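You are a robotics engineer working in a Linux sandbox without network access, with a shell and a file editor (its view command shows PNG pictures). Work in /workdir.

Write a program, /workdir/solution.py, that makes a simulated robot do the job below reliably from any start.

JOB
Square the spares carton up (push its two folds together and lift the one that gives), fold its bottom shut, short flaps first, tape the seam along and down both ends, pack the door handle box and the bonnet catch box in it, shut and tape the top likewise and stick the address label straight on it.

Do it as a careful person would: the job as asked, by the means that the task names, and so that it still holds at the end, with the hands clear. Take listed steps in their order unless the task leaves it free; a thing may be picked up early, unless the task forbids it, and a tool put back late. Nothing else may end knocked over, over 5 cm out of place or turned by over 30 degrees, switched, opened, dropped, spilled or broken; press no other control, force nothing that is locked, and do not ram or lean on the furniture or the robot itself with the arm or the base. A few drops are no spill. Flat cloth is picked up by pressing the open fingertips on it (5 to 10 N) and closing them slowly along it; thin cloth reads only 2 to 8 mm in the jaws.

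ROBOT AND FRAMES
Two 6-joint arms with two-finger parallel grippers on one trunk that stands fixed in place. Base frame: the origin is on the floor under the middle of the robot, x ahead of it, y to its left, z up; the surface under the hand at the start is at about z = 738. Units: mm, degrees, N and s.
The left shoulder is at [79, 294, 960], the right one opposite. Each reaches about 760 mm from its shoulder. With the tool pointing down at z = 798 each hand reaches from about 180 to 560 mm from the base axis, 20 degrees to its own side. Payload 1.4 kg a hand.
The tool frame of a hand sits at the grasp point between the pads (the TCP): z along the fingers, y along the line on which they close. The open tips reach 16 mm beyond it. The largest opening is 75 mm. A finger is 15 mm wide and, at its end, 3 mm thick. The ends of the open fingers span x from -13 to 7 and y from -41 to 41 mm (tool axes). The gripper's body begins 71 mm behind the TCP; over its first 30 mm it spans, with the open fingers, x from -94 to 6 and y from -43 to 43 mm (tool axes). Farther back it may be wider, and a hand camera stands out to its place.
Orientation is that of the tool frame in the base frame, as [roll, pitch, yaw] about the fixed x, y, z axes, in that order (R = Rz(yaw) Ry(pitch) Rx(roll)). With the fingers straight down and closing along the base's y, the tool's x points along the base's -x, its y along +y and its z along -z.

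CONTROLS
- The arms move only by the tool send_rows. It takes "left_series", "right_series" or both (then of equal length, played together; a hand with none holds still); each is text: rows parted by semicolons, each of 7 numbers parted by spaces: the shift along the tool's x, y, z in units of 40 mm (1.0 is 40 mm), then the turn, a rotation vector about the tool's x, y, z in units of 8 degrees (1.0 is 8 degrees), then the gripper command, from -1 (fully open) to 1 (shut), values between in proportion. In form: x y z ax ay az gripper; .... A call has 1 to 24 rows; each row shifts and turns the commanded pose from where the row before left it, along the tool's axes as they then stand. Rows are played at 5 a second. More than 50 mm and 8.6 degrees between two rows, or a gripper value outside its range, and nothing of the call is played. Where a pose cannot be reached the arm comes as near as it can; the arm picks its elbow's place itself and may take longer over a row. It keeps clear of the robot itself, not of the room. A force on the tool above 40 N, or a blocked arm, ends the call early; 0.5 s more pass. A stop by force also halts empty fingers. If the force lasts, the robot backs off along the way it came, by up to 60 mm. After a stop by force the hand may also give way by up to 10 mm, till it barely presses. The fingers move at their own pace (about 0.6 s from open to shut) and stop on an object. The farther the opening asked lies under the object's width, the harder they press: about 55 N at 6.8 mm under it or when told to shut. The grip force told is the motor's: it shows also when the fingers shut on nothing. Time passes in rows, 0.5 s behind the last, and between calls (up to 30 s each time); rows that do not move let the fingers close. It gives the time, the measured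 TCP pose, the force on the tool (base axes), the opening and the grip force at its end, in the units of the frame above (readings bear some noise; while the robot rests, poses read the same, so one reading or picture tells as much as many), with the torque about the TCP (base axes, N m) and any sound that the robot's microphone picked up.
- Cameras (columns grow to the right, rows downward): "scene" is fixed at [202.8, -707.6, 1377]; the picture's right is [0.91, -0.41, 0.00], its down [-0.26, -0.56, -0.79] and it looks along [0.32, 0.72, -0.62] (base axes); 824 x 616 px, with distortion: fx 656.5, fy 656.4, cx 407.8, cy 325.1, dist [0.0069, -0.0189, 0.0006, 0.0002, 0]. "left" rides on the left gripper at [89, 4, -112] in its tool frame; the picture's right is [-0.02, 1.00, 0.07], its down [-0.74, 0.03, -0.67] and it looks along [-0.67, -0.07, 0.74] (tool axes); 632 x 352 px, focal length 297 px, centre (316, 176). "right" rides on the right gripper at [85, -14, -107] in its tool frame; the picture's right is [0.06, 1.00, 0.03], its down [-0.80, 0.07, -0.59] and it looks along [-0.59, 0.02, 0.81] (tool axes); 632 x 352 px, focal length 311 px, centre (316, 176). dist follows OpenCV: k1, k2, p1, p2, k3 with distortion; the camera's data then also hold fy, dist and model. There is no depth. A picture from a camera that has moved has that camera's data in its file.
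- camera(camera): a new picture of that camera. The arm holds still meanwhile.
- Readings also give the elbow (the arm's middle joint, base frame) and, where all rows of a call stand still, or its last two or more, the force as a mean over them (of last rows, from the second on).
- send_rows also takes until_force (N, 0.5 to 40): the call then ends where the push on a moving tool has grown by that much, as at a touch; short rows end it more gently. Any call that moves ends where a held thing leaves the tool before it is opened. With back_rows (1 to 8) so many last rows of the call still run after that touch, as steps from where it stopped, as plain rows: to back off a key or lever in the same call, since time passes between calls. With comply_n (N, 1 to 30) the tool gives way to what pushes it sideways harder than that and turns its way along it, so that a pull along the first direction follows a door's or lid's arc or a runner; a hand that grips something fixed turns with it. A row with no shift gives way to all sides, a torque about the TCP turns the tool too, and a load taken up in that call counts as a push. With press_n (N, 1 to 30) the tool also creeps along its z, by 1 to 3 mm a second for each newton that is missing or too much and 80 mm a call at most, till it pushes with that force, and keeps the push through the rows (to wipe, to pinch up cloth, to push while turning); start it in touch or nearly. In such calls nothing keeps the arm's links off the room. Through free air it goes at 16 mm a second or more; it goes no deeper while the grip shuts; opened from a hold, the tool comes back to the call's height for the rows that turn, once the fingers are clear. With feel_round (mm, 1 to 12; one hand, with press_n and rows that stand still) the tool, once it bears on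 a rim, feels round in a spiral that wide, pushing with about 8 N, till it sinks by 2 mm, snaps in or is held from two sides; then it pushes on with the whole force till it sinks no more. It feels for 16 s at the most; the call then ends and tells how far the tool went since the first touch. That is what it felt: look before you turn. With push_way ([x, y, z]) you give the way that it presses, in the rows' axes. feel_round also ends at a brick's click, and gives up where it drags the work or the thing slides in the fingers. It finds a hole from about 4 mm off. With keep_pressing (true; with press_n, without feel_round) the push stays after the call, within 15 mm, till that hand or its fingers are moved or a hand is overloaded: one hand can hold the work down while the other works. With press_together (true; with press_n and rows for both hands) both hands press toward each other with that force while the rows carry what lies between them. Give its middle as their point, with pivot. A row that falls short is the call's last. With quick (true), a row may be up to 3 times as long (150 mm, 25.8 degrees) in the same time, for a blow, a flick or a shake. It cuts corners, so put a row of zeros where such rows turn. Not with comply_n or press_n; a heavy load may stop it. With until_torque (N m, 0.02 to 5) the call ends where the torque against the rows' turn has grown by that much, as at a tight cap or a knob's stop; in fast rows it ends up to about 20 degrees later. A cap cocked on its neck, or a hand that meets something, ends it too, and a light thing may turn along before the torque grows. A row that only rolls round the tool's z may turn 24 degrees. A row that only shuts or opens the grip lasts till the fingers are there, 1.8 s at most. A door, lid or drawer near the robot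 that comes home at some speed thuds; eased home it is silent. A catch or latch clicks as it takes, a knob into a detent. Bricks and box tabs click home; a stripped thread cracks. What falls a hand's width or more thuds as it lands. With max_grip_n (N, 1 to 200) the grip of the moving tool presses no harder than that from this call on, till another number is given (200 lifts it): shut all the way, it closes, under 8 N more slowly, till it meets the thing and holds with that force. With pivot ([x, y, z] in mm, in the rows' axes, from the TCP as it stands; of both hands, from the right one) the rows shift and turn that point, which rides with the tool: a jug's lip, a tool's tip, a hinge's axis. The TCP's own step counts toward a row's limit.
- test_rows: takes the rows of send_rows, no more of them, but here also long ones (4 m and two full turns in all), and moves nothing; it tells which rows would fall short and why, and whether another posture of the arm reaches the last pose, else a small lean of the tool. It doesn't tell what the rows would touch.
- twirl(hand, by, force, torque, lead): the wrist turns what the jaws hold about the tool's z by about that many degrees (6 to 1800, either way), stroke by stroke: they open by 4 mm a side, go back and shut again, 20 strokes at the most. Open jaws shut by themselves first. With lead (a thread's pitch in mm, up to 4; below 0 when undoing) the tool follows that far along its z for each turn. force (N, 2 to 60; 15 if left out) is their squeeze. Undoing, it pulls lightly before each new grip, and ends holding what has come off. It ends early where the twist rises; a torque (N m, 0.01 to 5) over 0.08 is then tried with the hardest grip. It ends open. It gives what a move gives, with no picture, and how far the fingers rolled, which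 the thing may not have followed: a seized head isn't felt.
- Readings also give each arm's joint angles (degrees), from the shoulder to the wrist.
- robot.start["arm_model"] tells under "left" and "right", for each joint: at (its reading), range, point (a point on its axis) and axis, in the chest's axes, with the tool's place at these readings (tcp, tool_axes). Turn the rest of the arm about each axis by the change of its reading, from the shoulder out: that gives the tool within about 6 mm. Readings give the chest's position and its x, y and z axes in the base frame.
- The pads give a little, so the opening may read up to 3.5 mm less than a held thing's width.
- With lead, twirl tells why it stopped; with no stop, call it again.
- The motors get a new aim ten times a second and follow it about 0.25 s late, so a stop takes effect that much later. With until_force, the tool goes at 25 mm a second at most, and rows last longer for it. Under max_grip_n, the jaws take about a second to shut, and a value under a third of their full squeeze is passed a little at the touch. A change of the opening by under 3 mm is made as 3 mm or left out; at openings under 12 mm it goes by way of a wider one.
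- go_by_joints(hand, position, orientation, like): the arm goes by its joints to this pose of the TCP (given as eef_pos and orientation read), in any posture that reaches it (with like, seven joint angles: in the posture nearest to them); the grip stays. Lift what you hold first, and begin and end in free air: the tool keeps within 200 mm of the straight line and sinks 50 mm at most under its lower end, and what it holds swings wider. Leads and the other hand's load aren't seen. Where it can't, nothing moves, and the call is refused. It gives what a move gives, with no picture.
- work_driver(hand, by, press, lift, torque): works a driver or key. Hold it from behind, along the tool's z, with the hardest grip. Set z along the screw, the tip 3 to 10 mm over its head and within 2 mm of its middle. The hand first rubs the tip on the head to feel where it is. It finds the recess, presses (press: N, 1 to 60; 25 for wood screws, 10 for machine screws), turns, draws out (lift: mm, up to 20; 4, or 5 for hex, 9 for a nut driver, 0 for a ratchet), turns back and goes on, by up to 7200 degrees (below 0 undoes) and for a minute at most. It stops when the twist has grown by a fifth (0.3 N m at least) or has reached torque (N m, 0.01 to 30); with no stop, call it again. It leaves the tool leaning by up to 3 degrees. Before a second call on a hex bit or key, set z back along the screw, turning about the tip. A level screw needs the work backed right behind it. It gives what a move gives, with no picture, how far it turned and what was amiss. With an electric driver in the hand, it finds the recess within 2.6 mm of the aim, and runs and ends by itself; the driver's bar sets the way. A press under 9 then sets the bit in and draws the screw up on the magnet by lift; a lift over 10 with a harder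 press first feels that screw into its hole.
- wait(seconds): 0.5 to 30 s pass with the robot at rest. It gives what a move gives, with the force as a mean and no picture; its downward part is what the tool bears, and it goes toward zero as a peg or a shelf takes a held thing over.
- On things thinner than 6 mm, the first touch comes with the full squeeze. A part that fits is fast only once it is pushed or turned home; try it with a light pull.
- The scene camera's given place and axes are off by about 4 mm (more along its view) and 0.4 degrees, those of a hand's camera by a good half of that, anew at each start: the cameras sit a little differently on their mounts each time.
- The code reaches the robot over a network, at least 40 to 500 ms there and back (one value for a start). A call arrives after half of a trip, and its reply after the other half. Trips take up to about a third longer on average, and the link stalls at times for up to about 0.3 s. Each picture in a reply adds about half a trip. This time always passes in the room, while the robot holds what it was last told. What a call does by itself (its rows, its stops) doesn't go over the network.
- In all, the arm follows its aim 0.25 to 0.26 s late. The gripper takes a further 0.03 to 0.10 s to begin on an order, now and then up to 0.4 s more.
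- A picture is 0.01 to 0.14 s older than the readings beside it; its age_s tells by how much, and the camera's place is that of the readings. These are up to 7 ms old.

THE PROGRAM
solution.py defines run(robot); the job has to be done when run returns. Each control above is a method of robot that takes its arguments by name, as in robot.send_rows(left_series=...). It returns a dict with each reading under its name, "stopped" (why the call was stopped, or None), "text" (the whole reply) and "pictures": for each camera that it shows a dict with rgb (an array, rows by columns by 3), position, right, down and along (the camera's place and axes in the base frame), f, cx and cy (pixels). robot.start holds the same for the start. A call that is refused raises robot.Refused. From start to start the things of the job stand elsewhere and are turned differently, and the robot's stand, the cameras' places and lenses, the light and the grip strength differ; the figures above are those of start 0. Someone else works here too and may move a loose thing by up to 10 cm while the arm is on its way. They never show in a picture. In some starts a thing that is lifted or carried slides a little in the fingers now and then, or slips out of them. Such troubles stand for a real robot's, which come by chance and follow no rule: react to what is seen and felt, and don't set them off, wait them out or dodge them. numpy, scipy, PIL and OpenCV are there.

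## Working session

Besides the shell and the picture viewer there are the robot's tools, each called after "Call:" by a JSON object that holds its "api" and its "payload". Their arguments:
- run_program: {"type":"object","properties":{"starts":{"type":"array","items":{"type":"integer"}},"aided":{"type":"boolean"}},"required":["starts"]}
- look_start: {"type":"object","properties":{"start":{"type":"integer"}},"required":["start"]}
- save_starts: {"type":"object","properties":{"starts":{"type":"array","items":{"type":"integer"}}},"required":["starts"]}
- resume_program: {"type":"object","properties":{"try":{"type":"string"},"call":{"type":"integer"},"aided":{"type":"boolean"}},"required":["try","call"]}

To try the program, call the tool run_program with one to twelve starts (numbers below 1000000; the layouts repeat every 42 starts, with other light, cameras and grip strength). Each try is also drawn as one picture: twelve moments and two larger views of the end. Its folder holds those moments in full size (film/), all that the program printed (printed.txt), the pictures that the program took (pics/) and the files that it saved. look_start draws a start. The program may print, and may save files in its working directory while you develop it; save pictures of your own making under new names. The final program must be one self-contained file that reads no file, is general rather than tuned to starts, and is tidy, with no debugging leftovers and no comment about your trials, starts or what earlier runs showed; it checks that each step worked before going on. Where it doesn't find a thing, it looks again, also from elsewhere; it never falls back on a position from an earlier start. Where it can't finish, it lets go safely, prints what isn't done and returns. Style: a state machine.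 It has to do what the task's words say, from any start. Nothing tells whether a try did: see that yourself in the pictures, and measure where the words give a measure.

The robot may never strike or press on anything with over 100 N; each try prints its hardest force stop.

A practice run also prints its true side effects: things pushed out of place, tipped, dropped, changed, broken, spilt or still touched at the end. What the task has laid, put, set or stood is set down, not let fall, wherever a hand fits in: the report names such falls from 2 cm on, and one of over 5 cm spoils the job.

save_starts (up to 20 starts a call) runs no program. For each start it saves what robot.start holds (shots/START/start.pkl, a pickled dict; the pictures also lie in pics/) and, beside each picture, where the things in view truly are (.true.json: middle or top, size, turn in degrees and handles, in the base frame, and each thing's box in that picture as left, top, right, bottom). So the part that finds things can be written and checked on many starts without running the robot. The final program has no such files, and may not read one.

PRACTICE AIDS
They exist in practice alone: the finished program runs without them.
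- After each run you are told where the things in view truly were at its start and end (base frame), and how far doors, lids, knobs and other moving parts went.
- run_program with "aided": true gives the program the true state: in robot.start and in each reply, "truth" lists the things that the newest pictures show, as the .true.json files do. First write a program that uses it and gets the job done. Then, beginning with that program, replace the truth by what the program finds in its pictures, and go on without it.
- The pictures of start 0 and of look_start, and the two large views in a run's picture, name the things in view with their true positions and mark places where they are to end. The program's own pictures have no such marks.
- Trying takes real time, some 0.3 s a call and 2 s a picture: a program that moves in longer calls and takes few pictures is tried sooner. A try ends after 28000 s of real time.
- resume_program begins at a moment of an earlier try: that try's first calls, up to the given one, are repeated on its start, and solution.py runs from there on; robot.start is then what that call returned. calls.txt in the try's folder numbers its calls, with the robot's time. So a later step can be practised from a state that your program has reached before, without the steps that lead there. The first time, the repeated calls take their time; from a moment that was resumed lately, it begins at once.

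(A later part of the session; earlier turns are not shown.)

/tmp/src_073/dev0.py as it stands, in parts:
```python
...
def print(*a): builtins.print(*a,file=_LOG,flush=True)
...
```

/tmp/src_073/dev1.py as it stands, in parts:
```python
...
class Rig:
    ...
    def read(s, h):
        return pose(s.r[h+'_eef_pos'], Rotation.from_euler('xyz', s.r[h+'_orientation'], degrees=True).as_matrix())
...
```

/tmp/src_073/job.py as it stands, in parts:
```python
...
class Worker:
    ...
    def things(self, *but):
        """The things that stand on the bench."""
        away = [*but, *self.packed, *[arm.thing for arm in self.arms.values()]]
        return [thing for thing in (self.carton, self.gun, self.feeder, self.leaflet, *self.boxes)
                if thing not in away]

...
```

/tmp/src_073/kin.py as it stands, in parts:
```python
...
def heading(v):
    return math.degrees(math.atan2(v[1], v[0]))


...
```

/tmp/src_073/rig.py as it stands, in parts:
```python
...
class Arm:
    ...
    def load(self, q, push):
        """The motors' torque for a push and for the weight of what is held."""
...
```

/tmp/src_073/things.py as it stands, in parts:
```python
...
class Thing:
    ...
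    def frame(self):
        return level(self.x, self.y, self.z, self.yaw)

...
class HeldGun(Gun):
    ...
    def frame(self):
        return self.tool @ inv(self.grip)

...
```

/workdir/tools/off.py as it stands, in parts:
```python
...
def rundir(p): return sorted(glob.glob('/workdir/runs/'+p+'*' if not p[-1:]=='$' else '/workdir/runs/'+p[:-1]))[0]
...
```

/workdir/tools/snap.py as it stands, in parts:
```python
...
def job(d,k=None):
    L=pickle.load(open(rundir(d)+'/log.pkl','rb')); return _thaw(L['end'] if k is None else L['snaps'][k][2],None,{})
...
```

```bash
cd /workdir && cat src/eyes.py; cat src/hooks.py src/hooks2.py; cat tools/sub.py; cat tools/snap.py
```

```text
# ---------------------------------------------------------------- cameras

CAMERAS = HANDS + ("scene",)
LOOKING_YAWS = {"left": (-72, 15), "right": (-120, 72)}
FINGER_OUTLINE = np.array([(9, -3, 20), (9, 6, 20), (-14, -3, 19), (-14, 6, 19), (9, 28, -52),
                           (9, 28, -66), (9, -3, -66), (-60, -3, -33), (-94, -3, -42)], float)
PALM_OUTLINE = np.array([(8, y, z) for y in (-66, 66) for z in (-56, -90)], float)
TRUNK_OUTLINES = [np.mgrid[-110:170:8j, -440:440:23j, 825:865:2j].reshape(3, -1).T,
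                  np.mgrid[-100:10:2j, -50:50:2j, 865:1700:20j].reshape(3, -1).T]
# Colours that are told by others: by which, with what sign, and within what bounds.
SHADES = {"pale": ("dark", -1, -100, 100), "any": ("dark", 0, 0, 0),
          "no card": ("card", -1, -100, 100), "no tape": ("tape", -1, -100, 0),
          **{"some " + name: (name, 1, -25, 100) for name in ("red", "blue", "tape")}}


def small_move(values):
    return pose(values[:3], from_rotvec(values[3:]))


def paint(image, corners, value=1):
    """Fills the convex hull of some pixel positions."""
    hull = cv2.convexHull(np.rint(np.clip(corners, -4000, 4000) * 16).astype(np.int32))
    cv2.fillConvexPoly(image, hull, value, cv2.LINE_8, 4)


class View:
    """A picture without distortion, and how the arms were read when it was taken."""

    def __init__(self, camera, picture, arms):
        self.camera, self.rgb = camera, np.ascontiguousarray(picture["rgb"], np.uint8)
        self.lens = np.array([[picture["f"], 0, picture["cx"] - 0.5],
                              [0, picture.get("fy", picture["f"]), picture["cy"] - 0.5], [0, 0, 1]])
        if "dist" in picture:
            self.rgb = cv2.undistort(self.rgb, self.lens, np.array(picture["dist"], float))
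        self.given = pose(picture["position"], axes(picture["along"], picture["right"]))
        self.place = self.given
        if camera in arms:
            self.given = inv(arms[camera].reading) @ self.given
        self.joints = {hand: arm.read_joints for hand, arm in arms.items()}
        self.widths = {hand: arm.width for hand, arm in arms.items()}
        self.held = {hand: arm.held for hand, arm in arms.items()}

    def depths(self, points):
        return (points - self.place[:3, 3]) @ self.place[:3, 2]

    def pixels(self, points):
        seen = (points - self.place[:3, 3]) @ self.place[:3, :3]
        return seen[..., :2] / np.maximum(seen[..., 2:], 5) @ self.lens[:2, :2] + self.lens[:2, 2]

    def robot_mask(self, offsets):
        """Where the robot's own parts may cover the picture."""
        mask = np.zeros(self.rgb.shape[:2], np.uint8)
        for points in TRUNK_OUTLINES:
            ahead = points[self.depths(points) > 20]
            if len(ahead):
                paint(mask, self.pixels(ahead))
        for hand in HANDS:
            q = self.joints[hand] + offsets[hand]
            if hand == self.camera:
                tool = link_frames(hand, q)[-1]
                finger = FINGER_OUTLINE + Y * self.widths[hand] / 2
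                for outline in (finger, finger * (1, -1, 1), PALM_OUTLINE):
                    paint(mask, self.pixels(apply(tool, outline)))
                continue
            centres, radii = arm_balls(hand, q, self.widths[hand], self.held[hand])
            for centre, radius in [*zip(centres, radii), (BASE[hand], 60)]:
                depth = self.depths(centre)
                if depth > 2 * radius:
                    size = (1.2 * radius + 5) * self.lens[0, 0] / depth
                    cv2.circle(mask, self.pixels(centre).astype(int).tolist(), int(size), 1, -1)
        return mask > 0

    def tints(self):
        """Brightness, and the logarithms of red over green and of green over blue."""
        rgb = cv2.GaussianBlur(self.rgb.astype(np.float32), (0, 0), 0.7) + 8
        return rgb.mean(2), -np.diff(np.log(rgb))

    def develop(self, calibration, cast):
        """Places the picture in the room and rates each pixel, from -100 to 100, by colours."""
        self.place = calibration.place_of(self)
        self.free = ~self.robot_mask(calibration.offsets) & self.rgb.any(2)
        bright, tints = self.tints()
        red, yellow = np.moveaxis(tints - cast, -1, 0)
        lit = np.clip((bright - 22) / 12, 0, 1)
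        shade = np.log(bright + 10)
        total, share = [cv2.blur(np.float32(image * self.free), (41, 41)) for image in (shade, 1)]
        dark = (total / np.maximum(share, 1e-3) - shade) / 0.2
        redness = lit * (red - 0.8 * np.maximum(yellow, 0)) / 0.1 - 2.4
        brown, blue = lit * (0.5 * red + 0.87 * yellow), lit * (-0.8 * red - 0.6 * yellow)
        amounts = {"card": np.minimum(brown / 0.065 - 2, -redness),
                   "tape": np.minimum(brown / 0.08 - 6.5, -redness),
                   "red": redness, "blue": blue / 0.1 - 2.2, "bluish": blue / 0.04 - 3.5,
                   "ink": lit * np.minimum(yellow - 0.1, 0.15 * yellow - red) / 0.04,
                   "dark": dark}
        self.amounts = {name: np.int8(100 * np.clip(amount, -1, 1)) for name, amount in amounts.items()}

    def shows(self, colour, window=np.s_[:]):
        """How well the pixels that nothing covers go with a colour, from -100 to 100."""
        name, sign, least, most = SHADES.get(colour, (colour, 1, -100, 100))
        return np.clip(sign * self.amounts[name][window], least, most) * self.free[window]

    @cached_property
    def slopes(self):
        """How fast the logarithm of the brightness changes across and down the picture."""
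        return np.dstack(np.gradient(np.log(self.tints()[0] + 10))[::-1]) * self.free[..., None]

    def without(self, things):
        """A copy of the picture in which some things are blanked out."""
        mask, view = np.zeros(self.free.shape, np.uint8), copy.copy(self)
        for thing in things:
            for corners, _ in thing.parts():
                corners = apply(thing.frame, corners)
                if self.depths(corners).min() > 10:
                    paint(mask, self.pixels(corners))
        view.free = self.free & (cv2.dilate(mask, np.ones((5, 5))) == 0)
        return view

    def sample(self, image, points):
        """The values of an image at a grid of points of the room; zero outside the picture."""
        return cv2.remap(image.astype(np.float32), self.pixels(points).astype(np.float32), None,
                         cv2.INTER_LINEAR)


def colour_cast(views):
    """The tint that a camera gives to grey."""
    tints = np.vstack([tints[(bright > 80) & (bright < 235)][::7]
                       for bright, tints in map(View.tints, views)])
    cast = np.zeros(2, np.float32)
    for radius in (0.3, 0.15, 0.08):
        cast = np.median(tints[np.linalg.norm(tints - cast, axis=1) < radius], 0)
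    return cast


def features_of(view):
    """Directions (camera axes) and descriptors of the marked spots in a picture."""
    free = ~view.robot_mask({hand: 0 for hand in HANDS})
    spots, marks = cv2.SIFT_create(1200, contrastThreshold=0.015).detectAndCompute(
        cv2.cvtColor(view.rgb, cv2.COLOR_RGB2GRAY), free.astype(np.uint8))
    if len(spots) < 10:
        return np.zeros((0, 3)), np.zeros((0, 128))
    rays = np.array([(*np.subtract(s.pt, 0.25), 1) for s in spots]) @ np.linalg.inv(view.lens).T
    return (rays / np.linalg.norm(rays, axis=1, keepdims=True),
            np.sqrt(marks / marks.sum(1, keepdims=True)))


def shared_spots(features):
    """Every sighting of a spot that several pictures show: spot, picture and direction."""
    firsts = np.cumsum([0] + [len(rays) for rays, _ in features])
    links = [np.zeros((0, 2), int)]
    for (i, (a, a_marks)), (j, (b, b_marks)) in itertools.combinations(enumerate(features), 2):
        if not len(a) or not len(b):
            continue
        unlike = 1 - a_marks @ b_marks.T
        mate, nearest = unlike.argmin(1), np.partition(unlike, 1, 1)
        sure = np.flatnonzero((nearest[:, 0] < 0.56 * nearest[:, 1])
                              & (unlike.argmin(0)[mate] == range(len(a))))
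        if len(sure) < 14:
            continue
        fit = cv2.findEssentialMat(*[r[:, :2] / r[:, 2:] for r in (a[sure], b[mate[sure]])],
                                   np.eye(3), cv2.RANSAC, 0.999, 0.004)[1]
        if fit is not None and np.count_nonzero(fit) >= 14:
            links.append(np.c_[firsts[i] + sure, firsts[j] + mate[sure]][fit.ravel() > 0])
    links = np.vstack(links)
    graph = coo_matrix((np.ones(len(links)), links.T), (firsts[-1], firsts[-1]))
    spot = connected_components(graph, directed=False)[1]
    often = np.bincount(spot)[spot] >= 3
    return (np.unique(spot[often], return_inverse=True)[1],
            np.repeat(range(len(features)), np.diff(firsts))[often],
            np.vstack([rays for rays, _ in features])[often])


class Calibration:
    """The offsets of the joint readings and of the cameras on their mounts."""

    SPREAD = np.array([[4] * 6, [4] * 6, [2, 2, 3, .25, .25, .25], [2, 2, 3, .25, .25, .25],
                       [12, 12, 12, .5, .5, .5]])

    def __init__(self, values=np.zeros(30)):
        values = np.reshape(values, (5, 6))
        self.offsets = dict(zip(HANDS, values))
        self.mounts = dict(zip(CAMERAS, map(small_move, values[2:])))

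    def place_of(self, view):
        place = view.given @ self.mounts[view.camera]
        if view.camera == "scene":
            return place
        hand = view.camera
        return link_frames(hand, view.joints[hand] + self.offsets[hand])[-1] @ place

    def cross(self, views, sightings, weights):
        """Where the rays to each spot cross, and by how many pixels each ray misses it."""
        spot, number, rays = sightings
        places = np.array([self.place_of(view) for view in views])[number]
        eyes, rays = places[:, :3, 3], np.einsum("nij,nj->ni", places[:, :3, :3], rays)
        across = np.eye(3) - rays[:, :, None] * rays[:, None]
        total = coo_matrix((weights, (spot, range(len(spot)))))
        spots = np.linalg.solve((total @ across.reshape(-1, 9)).reshape(-1, 3, 3) + 1e-12 * np.eye(3),
                                (total @ np.einsum("nij,nj->ni", across, eyes))[..., None])[..., 0]
        sight = spots[spot] - eyes
        return spots, 320 * (sight / np.linalg.norm(sight, axis=1, keepdims=True) - rays)

    @classmethod
    def fitted(cls, views, features):
        """The calibration under which all pictures agree, the spots' places, and how many
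        spots of each picture bear it out."""
        sightings = spot, number, _ = shared_spots(features)
        if len(spot) < 200:
            raise Trouble("the pictures have too little in common")
        values, spread, weights = np.zeros(30), cls.SPREAD.ravel(), np.ones(len(spot))
        share = np.minimum(1, 120 / np.bincount(number)[number])
        for scale in (60, 40, 25, 15, 10, 7, 5, 3.5, 2.5, 2, 1.5, 1.2, 1.2, 1.2):
            for _ in range(2):
                miss = cls(values).cross(views, sightings, weights)[1]
                weights = share / (1 + (miss ** 2).sum(1) / scale ** 2) ** 2 + 1e-6
            spots, miss = cls(values).cross(views, sightings, weights)
            slopes = np.array([(cls(values + d).cross(views, sightings, weights)[1] - miss).ravel()
                               for d in np.eye(30) * 0.01]) / 0.01
            weighted = slopes * np.repeat(weights - 1e-6, 3) / (2 * scale) ** 2
            values = values - np.linalg.solve(weighted @ slopes.T + np.diag(spread ** -2.0),
                                              weighted @ miss.ravel() + values / spread ** 2)
        true = np.linalg.norm(miss, axis=1) < 1.2
        return (cls(values), spots[np.bincount(spot, true) >= 3],
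                np.bincount(number, true, len(views)))


class Eyes:
    """Takes pictures and places them in the room."""

    def __init__(self, rig):
        self.rig, self.calibration = rig, Calibration()
        self.mounts = {hand: View(hand, rig.robot.start["pictures"][hand], rig.arms).given
                       for hand in HANDS}
        self.casts, self.random = dict.fromkeys(CAMERAS, 0), np.random.default_rng(0)

    def look(self, *cameras):
        self.rig.wait(0.5)
        views = [View(camera, self.rig.robot.camera(camera=camera)["pictures"][camera], self.rig.arms)
                 for camera in cameras]
        for view in views:
            view.develop(self.calibration, self.casts[view.camera])
        return views

    def calibrate(self, views, features):
        """Sets cameras and arms right from pictures, and gives the places of their spots."""
        self.calibration, spots, agreeing = Calibration.fitted(views, features)
        for camera in CAMERAS:
            self.casts[camera] = colour_cast([view for view in views if view.camera == camera])
        for view in views:
            view.develop(self.calibration, self.casts[view.camera])
        for hand, arm in self.rig.arms.items():
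            arm.joints = arm.joints + self.calibration.offsets[hand] - arm.offsets
            arm.offsets = self.calibration.offsets[hand]
        for hand in HANDS:
            if sum(count > 20 for view, count in zip(views, agreeing) if view.camera == hand) < 10:
                raise Trouble(f"the pictures of the {hand} camera do not agree")
        return spots

    def viewpoints(self, hand, targets, places, blocks):
        """Postures that face a hand's camera from places to targets, and which are free."""
        arm, other = self.rig.arms[hand], self.rig.arms[other_hand(hand)]
        sights = targets - places
        rolls = rot(Z, self.random.uniform(-120, 120, len(places)))
        turns = axes(sights, np.cross(sights, Z)) @ rolls @ rot(X, -6)
        q, margin = arm.solve(pose(places, turns) @ inv(self.mounts[hand]))
        free = (margin > 8) & (np.clip(q[:, 0], *LOOKING_YAWS[hand]) == q[:, 0])
        free[free] = self.rig.clearance(hand, q[free], blocks, arm.width, arm.held,
                                        other.balls()) > 15
        if not free.any():
            raise NoRoom(f"the {hand} camera cannot be turned there")
        return q[free], places[free]

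    def look_at(self, hand, target, place, blocks, across=NO_PUSH):
        """A picture of a target from about a place, if it can be with a direction across it."""
        scatter = self.random.normal(size=(4000, 3)) * self.random.uniform(10, 180, (4000, 1))
        q, places = self.viewpoints(hand, target, place + scatter, blocks)
        effort = np.linalg.norm(q - self.rig.arms[hand].joints, axis=1)
        aligned = np.abs(link_frames(hand, q)[-1][:, :3, 1] @ across)
        best = np.argmin(np.linalg.norm(places - place, axis=1) + 0.3 * effort - 120 * aligned)
        self.rig.travel(hand, link_frames(hand, q[best])[-1], blocks)
        return self.look(hand)


# ======== dev hooks
import pickle, builtins, base64, zlib, time as _time, traceback as _tb
np.set_printoptions(precision=1, suppress=True, linewidth=170)
_LOG=open('out.txt','w'); _CALLS=[]; _VIEWS=[]; _SNAPS=[]
def print(*a): builtins.print(*a,file=_LOG,flush=True)
def _freeze(o):
    if isinstance(o,_Rec): return {'__c':'robot'}
    if isinstance(o,dict): return {k:_freeze(v) for k,v in o.items()}
    if type(o) in (list,tuple): return type(o)(_freeze(v) for v in o)
    if type(o).__name__ in globals() and hasattr(o,'__dict__') and not callable(o):
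        return {'__c':type(o).__name__,'__id':id(o),**{k:_freeze(v) for k,v in vars(o).items() if not (isinstance(o,View) and k not in('camera','lens','given','place','joints','widths','held','number'))}}
    return o
def _thaw(o,robot,seen):
    if isinstance(o,dict) and '__c' in o:
        if o['__c']=='robot': return robot
        if o['__id'] not in seen:
            seen[o['__id']]=x=object.__new__(globals()[o['__c']]); vars(x).update({k:_thaw(v,robot,seen) for k,v in o.items() if k[:2]!='__'})
        return seen[o['__id']]
    if isinstance(o,dict): return {k:_thaw(v,robot,seen) for k,v in o.items()}
    if type(o) in (list,tuple): return type(o)(_thaw(v,robot,seen) for v in o)
    return o
class _Rec:
    def __init__(s,robot): s.robot=robot; s.start=s.last=robot.start; s.Refused=robot.Refused; s.pics=0; s.truth={}
    def __getattr__(s,name):
        def call(**kw):
            r=getattr(s.robot,name)(**kw); s.pics+=name=='camera'
            if 'clock' in r: s.last=r
            s.truth.update({t['name']:dict(t,clock=s.last['clock']) for t in r.get('truth') or []})
            _CALLS.append((name,kw,{k:v for k,v in r.items() if k!='pictures'}))
            if name=='send_rows':
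                for l in r['text'].split('\n'):
                    if l and not l.startswith(('left_','right_','chest','clock','left j','right j','stops so','hardest','stopped')): print('  !',r['clock'],l[:170])
            return r
        return call
_vinit=View.__init__
def _vi(self,camera,picture,arms):
    _vinit(self,camera,picture,arms); self.number=_R.pics; _VIEWS.append(_freeze(self))
View.__init__=_vi
def run(robot):
    global _R,_J
    _R=_Rec(robot); _J=None
    try:
        if _RESUME:
            _J=_thaw(pickle.loads(zlib.decompress(base64.b64decode(_RESUME))),_R,{})
            _J.visits=Counter()
        else: _J=Job(_R)
        _main(_J)
    except Exception as e: print('CRASH',repr(e)[:200],' '.join('%s:%d'%(f.name,f.lineno) for f in _tb.extract_tb(e.__traceback__)[3:]))
    finally: print('peak MB',__import__('resource').getrusage(0).ru_maxrss//1024); pickle.dump(dict(calls=_CALLS,views=_VIEWS,snaps=_SNAPS,end=_freeze(_J)),open('log.pkl','wb'))
def _main(job): job.run()
_T0=_time.process_time()
def _truth_of(t):
    """true frame of a thing (moved into the calibrated frame once the gauge is known)"""
    T=_R.truth; n={'tape gun':'blue tape gun','address label':'label feeder','carton':'spares carton'}.get(t.name,t.name); G=getattr(_J,'gauge',np.eye(4)); extra=''
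    if t.name=='carton':
        T={k.replace('spares carton ',''):v for k,v in T.items() if v['clock']>=_R.last['clock']-12}
        wall=[n for n in ('left wall','right wall','back wall') if n in T][0]
        w=-unit(T[wall]['axis']); th=T[wall]['now'] if wall!='back wall' else 180-T[wall]['now']
        u=sum(sg*unit(T[n]['axis']) for n,sg in (('back bottom flap',1),('back top flap',-1),('front bottom flap',-1),('front top flap',1)) if n in T)
        R=axes(np.cross(u,w),u); d=R@vec(cos(th),0,sin(th))*75; a=R[:,0]*105
        c=np.mean([vec(*T[n]['pivot'])-o for n,o in (('left wall',-a+d),('right wall',a-d),('back wall',a+d)) if n in T],0); up=w[2]>.5
        fl=[T.get(s+(' top' if up else ' bottom')+' flap',{}).get('now',np.nan) for s in (('right','front','left','back') if up else SIDES)]
        extra='skew %.0f/%.0f rblf '%(t.skew,180-th if up else th)+' '.join('%.0f/%.0f'%(getattr(t,s),a) for s,a in zip(SIDES,fl))+(' TILT %.0f'%np.degrees(np.arccos(w[2])) if .1<abs(w[2])<.997 else '')
        return G@pose(c,rot(Z,heading(u))),t.middle,extra
    return G@level(*T[n]['centre'][:2],T[n]['foot_top_z'][0],T[n]['yaw']),t.frame[:3,3],'tilt %s'%T[n]['tilt'] if T[n]['tilt'] else ''
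def _cmp(t,tag=''):
    try: F,p,x=_truth_of(t); e='err %s %.1f %s'%((p-F[:3,3]).round().astype(int),wrap(t.yaw-heading(F[:3,0]),180),x)
    except Exception as ex: e='skew %.0f rblf %s'%(t.skew,[int(getattr(t,s)) for s in SIDES]) if t.name=='carton' else ''
    print('  see',t.name[:6],'#%d'%_R.pics,'(%.0f %.0f %.0f)'%(t.x,t.y,t.yaw),e,tag)
def _wrap(cls,name,after):
    f=getattr(cls,name)
    def g(self,*a,**k): r=f(self,*a,**k); after(self,r,*a,**k); return r
    setattr(cls,name,g)
_wrap(Thing,'follow',lambda t,r,views,*a:_cmp(t,'%.2f'%t.likeness(t.clearest(views,2))+('' if r else ' NOT FOUND')))
def _gauge(j,r):
    if _R.truth:
        A=np.array([t.frame[:3,3] for t in (j.carton,j.gun,j.feeder,*j.boxes)]); A[0]=j.carton.middle
        _R.truth={k:dict(v,clock=1e9) for k,v in _R.truth.items()}; B=np.array([_truth_of(t)[0][:3,3] for t in (j.carton,j.gun,j.feeder,*j.boxes)]); up=np.array([[0,0,150]])
        R=Rotation.align_vectors(np.r_[A-A.mean(0),up],np.r_[B-B.mean(0),up])[0].as_matrix(); j.gauge=pose(A.mean(0)-R@B.mean(0),R); print('  gauge',A.mean(0)-B.mean(0),to_rotvec(R),'worst',np.abs(apply(j.gauge,B)-A).max(0))
        _R.truth={k:dict(v,clock=0) for k,v in _R.truth.items()}
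    print('  bench',j.bench.frame[:3,3],round(heading(j.bench.frame[:3,0])),*['%s (%.0f %.0f %.0f)'%(t.name[:4],t.x,t.y,t.yaw) for t in j.things()])
_wrap(Job,'survey',_gauge)
_VERB=False
def _fol(rig,r,*a,**ways):
    if _VERB:
        C=_J.carton.top if _J.at_state in('tape','label','fold_short','fold_long') else _J.carton.frame; print('    t%.0f'%_R.last['clock'],*[x for h in ways for x in (h[0],apply(inv(C)@rig.arms[h].place,rig.arms[h].point).round().astype(int),'lag',(rig.arms[h].lag@C[:3,:3]).round().astype(int),'w%.0f'%rig.arms[h].width)],' '.join('%s%.0f'%(''.join(w[0] for w in n.split()[2:4]),t['now']) for n,t in sorted(_R.truth.items()) if abs(t.get('now',0))>2 and abs(t['now']-90)>3.5 and t['clock']==_R.last['clock'] and 'k wall' not in n and 'ht wall' not in n and not (_J.carton.lower and 'bottom' in n)))
_wrap(Rig,'follow',_fol)
_wrap(Rig,'choose',lambda s,r,h,*a,**k:_VERB and print('    choose',h,r if np.ndim(r[0])==0 else ''))
_step=Job.step; _STOP=None
def _st(self,state):
    global _FIRST
    if _RESUME and state=='come_home': state=self.at_state
    self.at_state=state
    if self.leaflet: self.rig.wait(0.5)
    _SNAPS.append((state,_R.last['clock'],pickle.loads(pickle.dumps(_freeze(self))))); print('%d %s t%.0f cpu%.0f'%(len(_SNAPS)-1,state,_R.last['clock'],_time.process_time()-_T0))
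    if (state==_STOP and len(_SNAPS)>1) or not hasattr(self,state) or sum(s[0]=='recover' for s in _SNAPS)>_MAXREC: return None
    return _step(self,state)
Job.step=_st
_wrap(HeldGun,'sight',lambda h,r,b:print('  sight #%d slid %.0f swung %.1f support %.0f'%(_R.pics,h.slid,h.swung,h.support([b])[0])))
_TC=[None]
def _tc(c,r,v): _TC[0]=r
_wrap(Carton,'tape_contrast',_tc)
_ct=Job.check_tape
def _ct2(self):
    try: return _ct(self)
    finally: _TC[0] and print('  tape #%d'%_R.pics,(100*_TC[0][0]).round(),'top min %.0f nan %d'%(100*np.nanmin(_TC[0][1]),np.isnan(_TC[0][1]).sum()),(100*_TC[0][2]).round())
Job.check_tape=_ct2
def _lf(l,r,views): F=inv(_J.carton.top)@l.frame; print('  label #%d at'%_R.pics,F[:2,3].round(),'yaw %.1f like %.2f'%(heading(F[:3,0]),l.likeness(views)))
_wrap(Label,'fit',_lf)
def sub(f,a,b):
    f='/workdir/src/%s.py'%f if '/' not in f else f
    s=open(f).read(); assert s.count(a)==1,(f,s.count(a),a[:70]); open(f,'w').write(s.replace(a,b))
def between(f,a,b,new):
    f='/workdir/src/%s.py'%f if '/' not in f else f
    s=open(f).read(); assert s.count(a)==1,(f,s.count(a),a[:70]); i=s.index(a); j=s.index(b,i+1) if b else len(s); open(f,'w').write(s[:i]+new+s[j:])
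"""J=job('059',k): the Job of a snapshot (k=None: end), offline"""
import sys,pickle,glob,os,time
exec(open('/workdir/tools/off.py').read())
for _n in ('ways','job'): exec(compile(open('/workdir/src/%s.py'%_n).read(),'/workdir/src/%s.py'%_n,'exec'))
_h=open('/workdir/src/hooks.py').read(); exec(_h[_h.index('def _thaw'):_h.index('class _Rec')])
def job(d,k=None):
    L=pickle.load(open(rundir(d)+'/log.pkl','rb')); return _thaw(L['end'] if k is None else L['snaps'][k][2],None,{})
def why(J,hand,T,blocks,opening=0,held=()):
    q,m=J.arms[hand].solve(T); b=arm_balls(hand,q,opening,held); g=np.array([gaps_to_blocks(b,[k]) for k in blocks+TRUNK])[:,1:-4]; i,j=np.unravel_index(g.argmin(),g.shape)
    return 'q %s margin %.0f gap %.0f block %d/%d ball %d'%(q.round(),m,g.min(),i,len(blocks),j+1)
def trace(d,k,t0,t1,frame='frame',least=0):
    """tips in the carton frame of snapshot k, with true wall/flap angles"""
    J=job(d,k); L=pickle.load(open(rundir(d)+'/log.pkl','rb')); C=getattr(J.carton,frame) if isinstance(frame,str) else frame
    for n,kw,r in L['calls']:
        H=[h for h in HANDS if h+'_series' in kw]
        if t0<=r.get('clock',0)<=t1 and H and max(np.linalg.norm(r[h+'_force']) for h in H)>least:
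            for h in H: J.arms[h].read(r)
            print(r['clock'],*['%s%d %s F%s'%(h[0],kw[h+'_series'].count(';')+1,apply(inv(C)@J.arms[h].place,J.arms[h].point).round().astype(int),(vec(*r[h+'_force'])@C[:3,:3]).round().astype(int)) for h in H],' '.join('%s%.0f'%(''.join(w[0] for w in t['name'].split()[2:4]),t['now']) for t in r.get('truth') or [] if 'now' in t and abs(t['now'])>2 and 'back wall' not in t['name'] and 'right wall' not in t['name'] and not (J.carton.lower and 'bottom' in t['name'])),r.get('heard') or '',tipped(r,C))
def grid(ims,cols=3,w=421):
    ims=[cv2.resize(i,(w,w*352//632),interpolation=cv2.INTER_AREA) for i in ims]; ims+=[0*ims[0]]*(-len(ims)%cols)
    cv2.imwrite('/workdir/v/a.png',np.vstack([np.hstack(ims[i:i+cols]) for i in range(0,len(ims),cols)]))
def seen(d,nos,things=()): return [draw(v,things) for v in developed(d+'$',nos)[1].values()]
np.set_printoptions(precision=1,suppress=True,linewidth=170)
def tipped(r,C):
    for t in r.get('truth') or []:
        if t['name'].endswith(' wall'):
            w=-unit(t['axis'])@C[:3,:3]; return 'T%s'%np.degrees(np.arcsin(w[:2]*np.sign(w[2]))).round().astype(int) if .5<abs(w[2])<.9993 else ''
    return ''
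def spans(state,pat='06[1-9]*'):
    for d in sorted(glob.glob('/workdir/runs/'+pat)):
        try: S=pickle.load(open(d+'/log.pkl','rb'))['snaps']
        except Exception: continue
        for k,s in enumerate(S[:-1]):
            if s[0]==state: yield d.split('/')[-1]+'$',k,s[1],S[k+1][1]
def best(J,hand,make,options,room,show=True,**k):
    O=list(itertools.product(*options)); W=np.array([poses_of(make(*o)) for o in O]); r=J.rig.rate(hand,W,room,**k); o=r.argmax()
    each=[J.rig.rate(hand,T[None,None],room,**k)[0] for T in W[o]]; i=int(np.argmin(each))
    if show: print(hand,O[o],'room %.0f at %d:'%(r[o],i),why(J,hand,W[o][i],room,k.get('opening',0)))
    return W[o]
def cmds(d,k,h):
    L=pickle.load(open(rundir(d)+'/log.pkl','rb')); J=job(d,k); T=J.arms[h].command; t0=L['snaps'][k][1]
    for n,kw,r in L['calls']:
        if r.get('clock',0)>t0+.01 and n=='go_by_joints' and kw['hand']==h: T=pose(kw['position'],Rotation.from_euler('xyz',kw['orientation'],degrees=True).as_matrix())
        if r.get('clock',0)>t0+.01 and h+'_series' in kw:
            for row in kw[h+'_series'].split(';'):
                v=np.array(row.split(),float); T=T@pose(v[:3]*40,from_rotvec(v[3:6]*8))
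            J.arms[h].read(r); yield r,T,J.arms[h].reading
def history(d,word):
    L=pickle.load(open(rundir(d)+'/log.pkl','rb')); last={}
    for n,kw,r in L['calls']:
        for t in r.get('truth') or []:
            if word in t['name']:
                p=np.array(t['centre'] if 'centre' in t else t['center'])
                if t['name'] not in last or np.linalg.norm(p-last[t['name']])>3: last[t['name']]=p; print(r['clock'],t['name'],p.round(),t.get('turn'),[h for h in HANDS if h+'_series' in kw])
```

```bash
cd /workdir && cat src/kin.py; cat s.py; cat mk.py; cat mm.sh
```

```text
import copy
import itertools
import math
from collections import Counter
from contextlib import contextmanager, suppress
from functools import cached_property, partial

import cv2
import numpy as np
from scipy.optimize import minimize
from scipy.sparse import coo_matrix
from scipy.sparse.csgraph import connected_components
from scipy.spatial.transform import Rotation

HANDS = ("left", "right")
X, Y, Z = np.eye(3)


# ---------------------------------------------------------------- geometry

def vec(*values):
    return np.array(values, float)


def cos(degrees):
    return np.cos(np.radians(degrees))


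def sin(degrees):
    return np.sin(np.radians(degrees))


def unit(v):
    return np.asarray(v, float) / np.linalg.norm(v, axis=-1, keepdims=True)


def rot(axis, degrees):
    """Rotation matrix about an axis."""
    x, y, z = unit(axis)
    k = np.array([[0, -z, y], [z, 0, -x], [-y, x, 0]])
    a = np.radians(degrees)[..., None, None]
    return np.eye(3) + np.sin(a) * k + (1 - np.cos(a)) * (k @ k)


def from_rotvec(degrees):
    angle = np.linalg.norm(degrees)
    return rot(degrees, angle) if angle > 1e-9 else np.eye(3)


def to_rotvec(R):
    return Rotation.from_matrix(R).as_rotvec(degrees=True)


def pose(p=(0, 0, 0), R=np.eye(3)):
    T = np.zeros(np.broadcast_shapes(np.shape(p)[:-1], R.shape[:-2]) + (4, 4))
    T[..., :3, :3], T[..., :3, 3], T[..., 3, 3] = R, p, 1
    return T


def level(x, y, z, yaw):
    """A pose that is turned about the vertical alone."""
    return pose(vec(x, y, z), rot(Z, yaw))


def inv(T):
    return pose(-T[:3, :3].T @ T[:3, 3], T[:3, :3].T)


def apply(T, points):
    shift = T[..., None, :3, 3] if T.ndim > 2 and np.ndim(points) > 1 else T[..., :3, 3]
    return np.asarray(points, float) @ np.swapaxes(T[..., :3, :3], -1, -2) + shift


def axes(z, x):
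    """The orientation with this z axis whose x axis is nearest to x."""
    z, y = unit(z), unit(np.cross(z, x))
    return np.stack([np.cross(y, z), y, z], -1)


def shifted(T, shift):
    return pose(T[:3, 3] + shift, T[:3, :3])


def blend(A, B, t):
    turn = to_rotvec(A[:3, :3].T @ B[:3, :3])
    return pose(A[:3, 3] + t * (B[:3, 3] - A[:3, 3]), A[:3, :3] @ from_rotvec(t * turn))


def apart(A, B):
    """Distance (mm) and angle (degrees) between two poses."""
    return (np.linalg.norm(A[:3, 3] - B[:3, 3]),
            np.linalg.norm(to_rotvec(A[:3, :3].T @ B[:3, :3])))


def wrap(degrees, period=360):
    return (degrees + period / 2) % period - period / 2


def heading(v):
    return math.degrees(math.atan2(v[1], v[0]))


# ---------------------------------------------------------------- arm kinematics
# Joints, alike for both arms: base yaw, shoulder, elbow, wrist pitch, wrist yaw, roll.

BASE = {"left": vec(60, 300, 960), "right": vec(60, -300, 960)}
JOINT_AXES = (Z, Y, Y, Y, X, -Z)
JOINT_ZERO = vec(0, 0, 90, 90, 0, 0)
LINKS = (vec(20, 0, 0), vec(0, 0, 264), vec(245, 0, 60), vec(0, 0, -74), vec(0, 0, 0),
         vec(-44, 0, -166.3))
TOOL_DOWN = np.diag([-1.0, 1.0, -1.0])
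JOINT_LOW = vec(-145, -88, 22, -88, -88, -118)
JOINT_HIGH = vec(145, 118, 175, 88, 88, 118)
STIFFNESS = vec(80, 80, 80, 10, 10, 10)     # N m per radian
FLEX = vec(0, .07, .05, .3, .3, 0)          # degrees per N m that the readings do not show
PLAY = vec(.08, 0, 0, .25, .2, 0)           # degrees, likewise
LINK_WEIGHTS = vec(0, 13, 9, 4.5, 3.5, 6)
LINK_MIDDLES = ((0, 0, 0), (0, 0, 130), (120, 0, 55), (40, 0, -50), (0, 0, -20), (0, 0, -70))
TIP = vec(-3, 0, 16)


def tip_at(point, R):
    """The tool pose that puts the end of the fingers at a point."""
    return pose(point - R @ TIP, R)


def link_frames(hand, q):
    """The frame of each link at its joint, and last the tool's, for one posture or many."""
    q = np.asarray(q, float) - JOINT_ZERO
    p, R, frames = BASE[hand], np.eye(3), []
    for i, (axis, link) in enumerate(zip(JOINT_AXES, LINKS)):
        R = R @ rot(axis, q[..., i])
        frames.append(pose(p, R))
        p = p + R @ link
    return frames + [pose(p, R @ TOOL_DOWN)]


def joints_for(hand, T):
    """Elbow-up joint angles of tool poses, and their least distance from a limit."""
    R = T[..., :3, :3] @ TOOL_DOWN
    x, y, z = np.moveaxis(T[..., :3, 3] - R @ LINKS[5] - BASE[hand], -1, 0)
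    base = np.arctan2(y, x)
    R = rot(Z, -np.degrees(base)) @ R
    side = np.arcsin(np.clip(-R[..., 1, 2], -1, 1))
    pitch = np.arctan2(R[..., 0, 2], R[..., 2, 2])
    roll = -np.arctan2(R[..., 1, 0], R[..., 1, 1])
    out, up = np.hypot(x, y) - 20 + 74 * np.sin(pitch), z + 74 * np.cos(pitch)
    fore, span = math.hypot(245, 60), np.hypot(out, up)
    bend = np.arccos(np.clip((span ** 2 - 264 ** 2 - fore ** 2) / (2 * 264 * fore), -1, 1))
    shoulder = np.arctan2(out, up) - np.arctan2(fore * np.sin(bend), 264 + fore * np.cos(bend))
    elbow = bend + math.atan2(60, 245)
    q = wrap(np.degrees(np.stack([base, shoulder, elbow, pitch + np.pi - shoulder - elbow,
                                  side, roll], -1)))
    margin = np.minimum(q - JOINT_LOW, JOINT_HIGH - q).min(-1)
    return q, np.min([margin, 264 + fore - 3 - span, (np.hypot(x, y) - 70) / 2], 0)


def jacobian(hand, q, point):
    """Motion of a point of the tool (m per radian) and its turn, for each joint."""
    frames = link_frames(hand, q)
    turn = np.array([F[:3, :3] @ a for F, a in zip(frames, JOINT_AXES)])
    arm = np.array([point - F[:3, 3] for F in frames[:6]]) / 1000
    return np.hstack([np.cross(turn, arm), turn])


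def droop(hand, q, load=0):
    """How far the arm's own weight and a load on the motors bend each joint beyond its reading."""
    frames = link_frames(hand, q)
    middles = np.array([apply(F, middle) for F, middle in zip(frames, LINK_MIDDLES)])
    torque = np.array([LINK_WEIGHTS[i:] @ (middles[i:] - F[:3, 3]) @ np.cross(F[:3, :3] @ axis, Z)
                       for i, (F, axis) in enumerate(zip(frames, JOINT_AXES))]) / 1000 - load
    return FLEX * torque + PLAY * np.tanh(torque / 0.1)


# ---------------------------------------------------------------- clearance
# An arm is a set of balls (x, y, z, radius) on its links; the room is a set of blocks.

LINK_BALLS = {
    1: [(0, 0, 0, 55), (0, 0, 100, 40), (0, 0, 180, 40)],
    2: [(0, 0, 0, 50), (40, 0, 30, 30), (60, 0, 55, 40), (120, 0, 60, 32), (180, 0, 60, 32)],
    3: [(0, 0, 0, 44), (50, 0, -30, 30), (72, 0, -74, 40)],
    6: [(-44, 0, -166, 42), (-44, 0, -130, 38), (-68, 20, -90, 27), (-68, -20, -90, 27),
        (-20, 20, -90, 27), (-20, -20, -90, 27), (20, 0, -115, 14), (55, 0, -115, 14),
        (92, 0, -118, 24)]}
FINGER_BALLS = np.array([(-82, 2, -54, 13), (-52, 2, -48, 14), (-8, 2, -48, 15), (-28, 2, -30, 13),
                         (-6, 2, -12, 11), (-3, 1, 10, 5)])


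def arm_balls(hand, q, opening, held=()):
    """The balls of an arm; the fingertips come last, after those of what it holds."""
    frames = link_frames(hand, q)
    fingers = np.repeat(FINGER_BALLS + vec(0, opening / 2, 0, 0), 2, 0)
    fingers[::2, 1] *= -1
    groups = list(LINK_BALLS.items()) + [(6, np.vstack([np.reshape(held, (-1, 4)), fingers]))]
    centres = np.concatenate([apply(frames[i], np.array(b)[:, :3]) for i, b in groups], -2)
    return centres, np.concatenate([np.array(b)[:, 3] for _, b in groups])


def shunned(balls):
    """An arm's balls as the other arm has to keep from them: wider about the elbow."""
    centres, radii = balls
    return centres, radii + 48 * (np.arange(len(radii)) == 4)


def block(frame, low, high):
    """A block that spans from low to high in a frame."""
    low, high = vec(*low), vec(*high)
    return frame @ pose((low + high) / 2), np.abs(high - low) / 2


def gaps_to_blocks(balls, blocks):
    centres, radii = balls
    gap = np.full(centres.shape[:-1], 999.0)
    for frame, half in blocks:
        beyond = np.abs((centres - frame[:3, 3]) @ frame[:3, :3]) - half
        gap = np.minimum(gap, np.linalg.norm(np.maximum(beyond, 0), axis=-1)
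                         + np.minimum(beyond.max(-1), 0))
    return gap - radii


def gap_between(a, b):
    distance = np.linalg.norm(a[0][..., :, None, :] - b[0][..., None, :, :], axis=-1)
    return (distance - a[1][:, None] - b[1]).min((-1, -2))
"""python3 s.py [RUNNO]: compact summary of all tries of a run"""
import sys,glob,re,os
ds=sorted(glob.glob('runs/*')); n=sys.argv[1] if len(sys.argv)>1 else os.path.basename(ds[-1])[:3]
for d in sorted(glob.glob('runs/'+n+'*')):
    if not os.path.exists(d+'/out.txt'): print(d,open(d+'/printed.txt').read()[-700:]); continue
    L=open(d+'/out.txt').read().split('\n'); out=[]; st=''; snaps=[]
    for l in L:
        m=re.match(r'(\d+) (\w+) t(\d+)',l)
        if m: st='%s:%s t%s'%m.groups(); continue
        if 'heard' in l:
            if 'snap' in l: snaps.append(l.split()[1].split('.')[0])
            if set(re.findall(r'[a-z]+',l))<={'heard','rip','snap'}: continue
        if l.startswith('  see'):
            m=re.search(r'err \[(.*?)\] (\S+)',l); bad='NOT' in l
            if m: e=[abs(float(x)) for x in m[1].split()]; bad|=(max(e[:2])>9 or abs(float(m[2]))>4) and e[2]<15
            bad|=any(abs(float(a)-float(b))>12 and min(float(a),float(b))<80 for a,b in re.findall(r'(-?\d+)/(-?\d+)',l)) and (not m or e[2]<15)
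            if not bad or (m and e[2]>15): continue
        if l.startswith(('  gauge','  bench','    ')) or 'changed by as much' in l or not l: continue
        if l.startswith('  sight') and abs(float(l.split()[3]))<10 and abs(float(l.split()[5]))<4: continue
        out.append(('' if l.startswith(('  tape','  label','The','Not')) else '['+st+'] ')+re.sub(' +',' ',l.strip())[:150])
    print('==',d[5:],st,'snaps',*snaps); print(*['  '+o for o in out[:int(os.environ.get('N',14))]],sep='\n')
"""python3 mk.py [final] [x=EXP] [r=RUNDIR:SNAP]  builds solution.py"""
import sys,pickle,base64,zlib,glob,os
A=dict((a+'=').split('=')[:2] for a in sys.argv[1:])
src=''.join(open('src/%s.py'%n).read() for n in ('kin','rig','eyes','things','ways','job') if os.path.exists('src/%s.py'%n))
if 'final' not in A:
    res=None
    if 'r' in A:
        d,k,*st=A['r'].split(':'); d=glob.glob('runs/'+d)[0]; L=pickle.load(open(d+'/log.pkl','rb'))
        name,clock,snap=L['snaps'][int(k)]
        if st: snap['at_state']=st[0]
        C=[l.split() for l in open(d+'/calls.txt') if 'camera' not in l]; n=min(C,key=lambda l:abs(float(l[1])-clock))
        print('resume',d[5:],name,clock,'call',n); res=base64.b64encode(zlib.compress(pickle.dumps(snap)))
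    src+=open('src/hooks.py').read()+'_RESUME=%r\n'%res+(open('src/hooks2.py').read() if os.path.exists('src/hooks2.py') else '')+(open('exp/%s.py'%A['x']).read() if 'x' in A else '')
if 'final' not in A: src+='_VERB=%r; _STOP=%r; _MAXREC=%s\n'%('v' in A,A.get('s'),A.get('m',99))
open('solution.py','w').write(src); compile(src,'solution.py','exec')
# sh mm.sh "a,b" "c,d" [args]: two mocks in parallel
cd /workdir; export OMP_NUM_THREADS=1 OPENBLAS_NUM_THREADS=1
python3 -u tools/mock.py $1 $3 > /tmp/m1.txt 2>&1 & python3 -u tools/mock.py $2 $3 > /tmp/m2.txt 2>&1; wait; cat /tmp/m1.txt /tmp/m2.txt | cut -c1-220
```

```bash
cd /workdir && N=14 python3 s.py 073 | cut -c1-220
```

```text
== 073_start10 25:recover t1460 snaps 1128
  [6:square t434] square: the fold did not give
  [13:take_gun t912] see tape g #100 (123 -533 19) err [ 2 -5 1] 34.4 0.72
  [13:take_gun t912] see tape g #101 (118 -518 -17) err [-3 10 1] -1.3 0.58
  [13:take_gun t912] take_gun: the tape gun is no longer where it was
  [15:take_gun t994] see tape g #105 (119 -518 -16) err [-2 11 1] -0.5 0.70
  [15:take_gun t994] see tape g #106 (120 -518 -16) err [-1 10 1] -0.9 0.43
  [15:take_gun t994] see tape g #106 (120 -518 -16) err [-1 10 1] -0.7 0.52
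  [16:tape t1030] sight #109 slid 15 swung 0.4 support 1042
  tape #113 [14. 13. 17. 19. 24.] top min 66 nan 0 [27. 19. 25. 29. 30.]
  [21:arrange t1280] arrange: the door handle box is not in the jaws as it should be
  [24:arrange t1415] arrange: stopped in row 1 (left hand): the force on the tool passed its limit at 43 N (the readings are from after the stop); the commanded pose is no
  Not done: pack the door handle box; pack the bonnet catch box; fold the top; tape the top; stick the label on straight; put the tape gun back
  [25:recover t1460] peak MB 680
== 073_start2 17:recover t1134 snaps 875
  [10:tape t788] ! 861.3 left hand out of reach, approached as far as the arm can: row 9 (row 9: joint 4 at its end (1 is at the shoulder); short by 5.0 mm and 0.0 deg
  [10:tape t788] tape: a pose was out of reach
  tape #92 [3. 3. 1. 5. 4.] top min 4 nan 0 [24. 25. 22. 20. 17.]
  [12:check_tape t908] check_tape: the tape does not cover the seam
  [15:tape t994] tape: the right hand has strayed from its way
  [16:recover t1095] recover: the right hand finds no free way
  Not done: tape the bottom; pack the door handle box; pack the bonnet catch box; fold the top; tape the top; stick the label on straight; put the tape 
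  [17:recover t1134] peak MB 728
== 073_start21 13:recover t898 snaps
  [6:fold_short t392] fold_short: stopped in row 2 (right hand): the held thing left the tool; the commanded pose is now the measured one
  [7:recover t443] see carton #67 (353 -43 -82) err [0 0 1] -1.2 skew 74/73 rblf 0/-1 -6/-3 -18/-54 3/0 0.85
  [8:fold_short t470] see carton #70 (357 -42 -82) err [-1 -1 1] -0.8 skew 76/76 rblf 0/-1 -6/-3 -9/-54 3/0 0.87
  [8:fold_short t470] see carton #73 (394 -42 -91) err [2 1 1] -1.0 skew 88/88 rblf -3/-1 -3/-3 -9/-54 0/0 0.83
  [8:fold_short t470] see carton #76 (407 -78 -94) err [1 0 1] -0.6 skew 94/94 rblf -3/-1 -3/-3 -18/-39 0/0 0.88
  [8:fold_short t470] see carton #79 (383 -72 -83) err [2 2 1] -0.8 skew 93/93 rblf -3/-1 -3/-3 -18/-36 0/0 0.91
  [8:fold_short t470] see carton #82 (383 -81 -82) err [2 0 1] -0.5 skew 88/88 rblf 84/88 -3/-4 -18/-64 0/0 0.89
  [8:fold_short t470] fold_short: the short flaps do not stay down
  [9:recover t686] see carton #85 (383 -82 -82) err [2 0 1] -0.6 skew 88/88 rblf 90/88 -3/-4 -18/-64 0/0 0.89
  [10:fold_short t708] see carton #88 (381 -77 -84) err [2 1 1] -1.1 skew 88/88 rblf 84/88 -3/-4 -18/-64 0/0 0.93
  [10:fold_short t708] fold_short: the short flaps do not stay down
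  [11:recover t791] see carton #91 (380 -78 -83) err [2 0 1] -0.5 skew 88/88 rblf 87/88 -3/-4 -18/-64 0/0 0.90
  [12:fold_short t817] see carton #94 (374 -74 -86) err [2 0 1] -1.1 skew 88/88 rblf 84/88 -3/-4 -18/-64 0/0 0.89
  [12:fold_short t817] fold_short: the short flaps do not stay down
== 073_start24 34:give_up t1466 snaps 961
  [5:square t420] see carton #69 (357 -60 -81) err [-3 -6 0] -0.6 skew 94/92 rblf -3/0 -3/0 3/0 -15/0 0.97
  tape #97 [20. 11. 12. 12. 15.] top min 39 nan 0 [30. 26. 23. 22. 23.]
  [17:check_pack t1261] see door h #115 (476 -231 -70) err [-3 -2 11] 5.1 0.51
  [29:arrange t1350] see bonnet #128 (553 263 -35) err [-13 4 0] -4.1 0.29
  [29:arrange t1350] arrange: the bonnet catch box is no longer where it was
  [32:arrange t1411] see bonnet #134 (553 265 -33) err [-14 5 0] -2.6 0.29
  [32:arrange t1411] arrange: the bonnet catch box is no longer where it was
  Not done: pack the bonnet catch box; fold the top; tape the top; stick the label on straight; put the tape gun back
  [34:give_up t1466] peak MB 692
== 073_start33 29:clear t2046 snaps 947 1816
  tape #92 [47. 35. 41. 42. 37.] top min 49 nan 0 [38. 37. 33. 31. 28.]
  [13:pack t1092] see door h #99 (503 76 87) err [7 0 0] 6.0 0.45
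  [14:arrange t1096] see door h #103 (501 76 85) err [5 0 0] 4.2 0.48
  [16:check_pack t1212] see door h #109 (446 -236 171) err [ 4 -20 -7] 40.3 0.28
  [20:fold_long t1410] see carton #126 (370 -133 -56) err [1 1 3] -0.2 skew 92/92 rblf 81/84 0/-1 75/90 0/0 0.76
  [20:fold_long t1410] see carton #129 (370 -152 -41) err [1 2 3] -1.0 skew 92/92 rblf 81/84 0/-1 75/90 0/0 0.78
  [23:check_tape t1857] see carton #146 (414 -117 -45) err [-1 1 3] -1.3 skew 93/92 rblf 42/90 84/90 93/90 87/90 0.89
  tape #147 [24. 23. 25. 28. 31.] top min 40 nan 0 [24. 24. 21. 20. 20.]
  label #155 at [-2. 34.] yaw 0.7 like 0.90
  The carton is packed, taped and labelled.
  [29:clear t2046] peak MB 709
== 073_start36 36:recover t2463 snaps 1066 2182
  [4:square t373] see carton #61 (406 -166 -73) err [0 3 0] -1.2 skew 93/92 rblf -3/-0 -3/-0 3/1 66/0 0.98
  [5:stand_up t452] see carton #64 (378 -90 -83) err [8 2 0] -0.5 skew 93/88 rblf -3/-0 -3/-5 3/1 66/0 0.33 NOT FOUND
  [5:stand_up t452] see carton #67 (378 -90 -83) err [8 2 0] -0.5 skew 93/88 rblf -3/-0 -3/-5 3/1 66/0 0.32 NOT FOUND
  [5:stand_up t452] see carton #70 (378 -90 -83) err [8 2 0] -0.5 skew 93/88 rblf -3/-0 -3/-5 3/1 66/0 0.45 NOT FOUND
  [8:take_gun t839] see tape g #90 (469 -695 -49) err [ 9 -10 0] 1.7 0.60
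  [10:tape t960] ! 1103.8 right hand out of reach, approached as far as the arm can: row 1 (row 1: the arm can't take that pose from this posture; short by 0.0 mm and 
  [10:tape t960] tape: a pose was out of reach
  tape #103 [26. 26. 29. 30. 34.] top min 35 nan 0 [27. 21. 19. 19. 22.]
  [14:check_turn t1241] see carton #109 (480 -72 -66) err [0 3 0] -1.6 skew 93/87 rblf -6/90 0/90 3/90 75/90 0.97
  [17:check_pack t1363] see door h #117 (426 -166 101) err [ 18 -76 -8] 5.0 0.24
  [20:pack t1480] ! 1521.4 the right forearm leant on something, up to 5 N
  [20:pack t1480] ! 1522.8 the right forearm leant on something, up to 5 N
  [20:pack t1480] ! 1528.1 the right forearm leant on something, up to 5 N
  [24:take_gun t1870] see tape g #148 (457 -697 16) err [2 8 0] 0.8 0.18 NOT FOUND
== 073_start38 30:recover t1972 snaps 883 1937
  [9:take_gun t660] ! 729.8 right hand out of reach, approached as far as the arm can: row 1 (row 1: the arm can't take that pose from this posture; short by 0.0 mm and 4
  [9:take_gun t660] take_gun: a pose was out of reach
  tape #98 [14. 16. 14. 12. 14.] top min 28 nan 0 [52. 53. 51. 49. 51.]
  [20:pack t1174] ! 1210.7 the right forearm leant on something, up to 6 N
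  [22:fold_short t1236] see carton #126 (379 -69 -83) err [-1 1 3] -0.5 skew 93/92 rblf 66/83 0/-1 93/90 0/0 0.62
  [23:fold_long t1356] fold_long: a flap does not give
  [25:fold_long t1520] fold_long: the long flaps do not stay down
  [29:tape t1841] sight #158 slid 11 swung 0.7 support 461
  [29:tape t1841] ! 1971.2 right hand out of reach, approached as far as the arm can: row 1 (row 1: the arm can't take that pose from this posture; short by 0.0 mm and 
  [29:tape t1841] tape: a pose was out of reach
  Not done: tape the top; stick the label on straight; put the tape gun back
  [30:recover t1972] peak MB 755
== 073_start4 17:recover t1165 snaps
  [2:lay_out t256] see tape g #49 (453 -611 27) err [ 4 10 0] 1.0 0.71
  [10:take_gun t924] see tape g #98 (453 -641 26) err [1 7 0] 1.0 0.05 NOT FOUND
  [10:take_gun t924] take_gun: the tape gun is no longer where it was
  [12:take_gun t1018] see tape g #103 (454 -641 26) err [2 8 0] 1.1 0.10 NOT FOUND
  [12:take_gun t1018] take_gun: the tape gun is no longer where it was
  [14:take_gun t1077] see tape g #108 (454 -641 26) err [2 7 0] 1.3 0.08 NOT FOUND
  [14:take_gun t1077] take_gun: the tape gun is no longer where it was
  [16:take_gun t1137] see tape g #113 (453 -641 26) err [1 7 0] 1.1 0.08 NOT FOUND
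  [16:take_gun t1137] take_gun: the tape gun is no longer where it was
  Not done: tape the bottom; pack the door handle box; pack the bonnet catch box; fold the top; tape the top; stick the label on straight; put the tape 
  [17:recover t1165] peak MB 705
== 073_start6 32:clear t1819 snaps 809 1592
  tape #87 [20. 17. 19. 18. 23.] top min 42 nan 0 [36. 28. 27. 27. 28.]
  [25:tape t1501] sight #134 slid 12 swung 1.9 support 403
  tape #138 [19. 21. 21. 26. 29.] top min 55 nan 0 [29. 29. 27. 27. 25.]
  label #146 at [ 3. 33.] yaw -2.1 like 0.91
  The carton is packed, taped and labelled.
  [32:clear t1819] peak MB 728
== 073_start7 1:survey t8 snaps
  [1:survey t8] CRASH KeyError('blue tape gun') _st:2665 step:2561 g:2640 _gauge:2646 _truth_of:2633
  [1:survey t8] peak MB 368
```

```bash
cd /workdir && cat > /tmp/t.py <<'EOF'
exec(open('/workdir/tools/snap.py').read())
J=job('073_start7$')
print([(t.name,round(t.x),round(t.y),round(t.yaw)) for t in J.things()], J.bench.frame[:3,3], heading(J.bench.frame[:3,0]))
L=pickle.load(open(rundir('073_start7$')+'/log.pkl','rb'))
names=set()
for n,kw,r in L['calls']:
    for t in r.get('truth') or []: names.add(t['name'])
print(names)
EOF
python3 /tmp/t.py; ls runs/073_start7 | head; grep -i gun runs/073_start7/*.txt | head -5 | cut -c1-300
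```

```text
[('carton', 390, -200, -80), ('tape gun', 673, -522, 7), ('address label', 639, 89, -93), ('leaflet', 925, -14, -81), ('door handle box', 361, 131, -60), ('bonnet catch box', 507, 78, -89)] [247.9 354.2 732. ] 4.0
{'spares carton left bottom flap', 'bonnet catch box', 'spares carton left top flap', 'spares carton right wall', 'spares carton back top flap', 'spares carton right bottom flap', 'spares carton front bottom flap', 'door handle box', 'spares carton left wall', 'spares carton front top flap', 'spares carton inside', 'spares carton right top flap', 'spares carton back bottom flap', 'spares carton back wall', 'address label', 'label feeder', 'spares carton'}
calls.txt
film
film.png
log.pkl
out.txt
pics
printed.txt
solution.py
runs/073_start7/out.txt:CRASH KeyError('blue tape gun') _st:2665 step:2561 g:2640 _gauge:2646 _truth_of:2633
```

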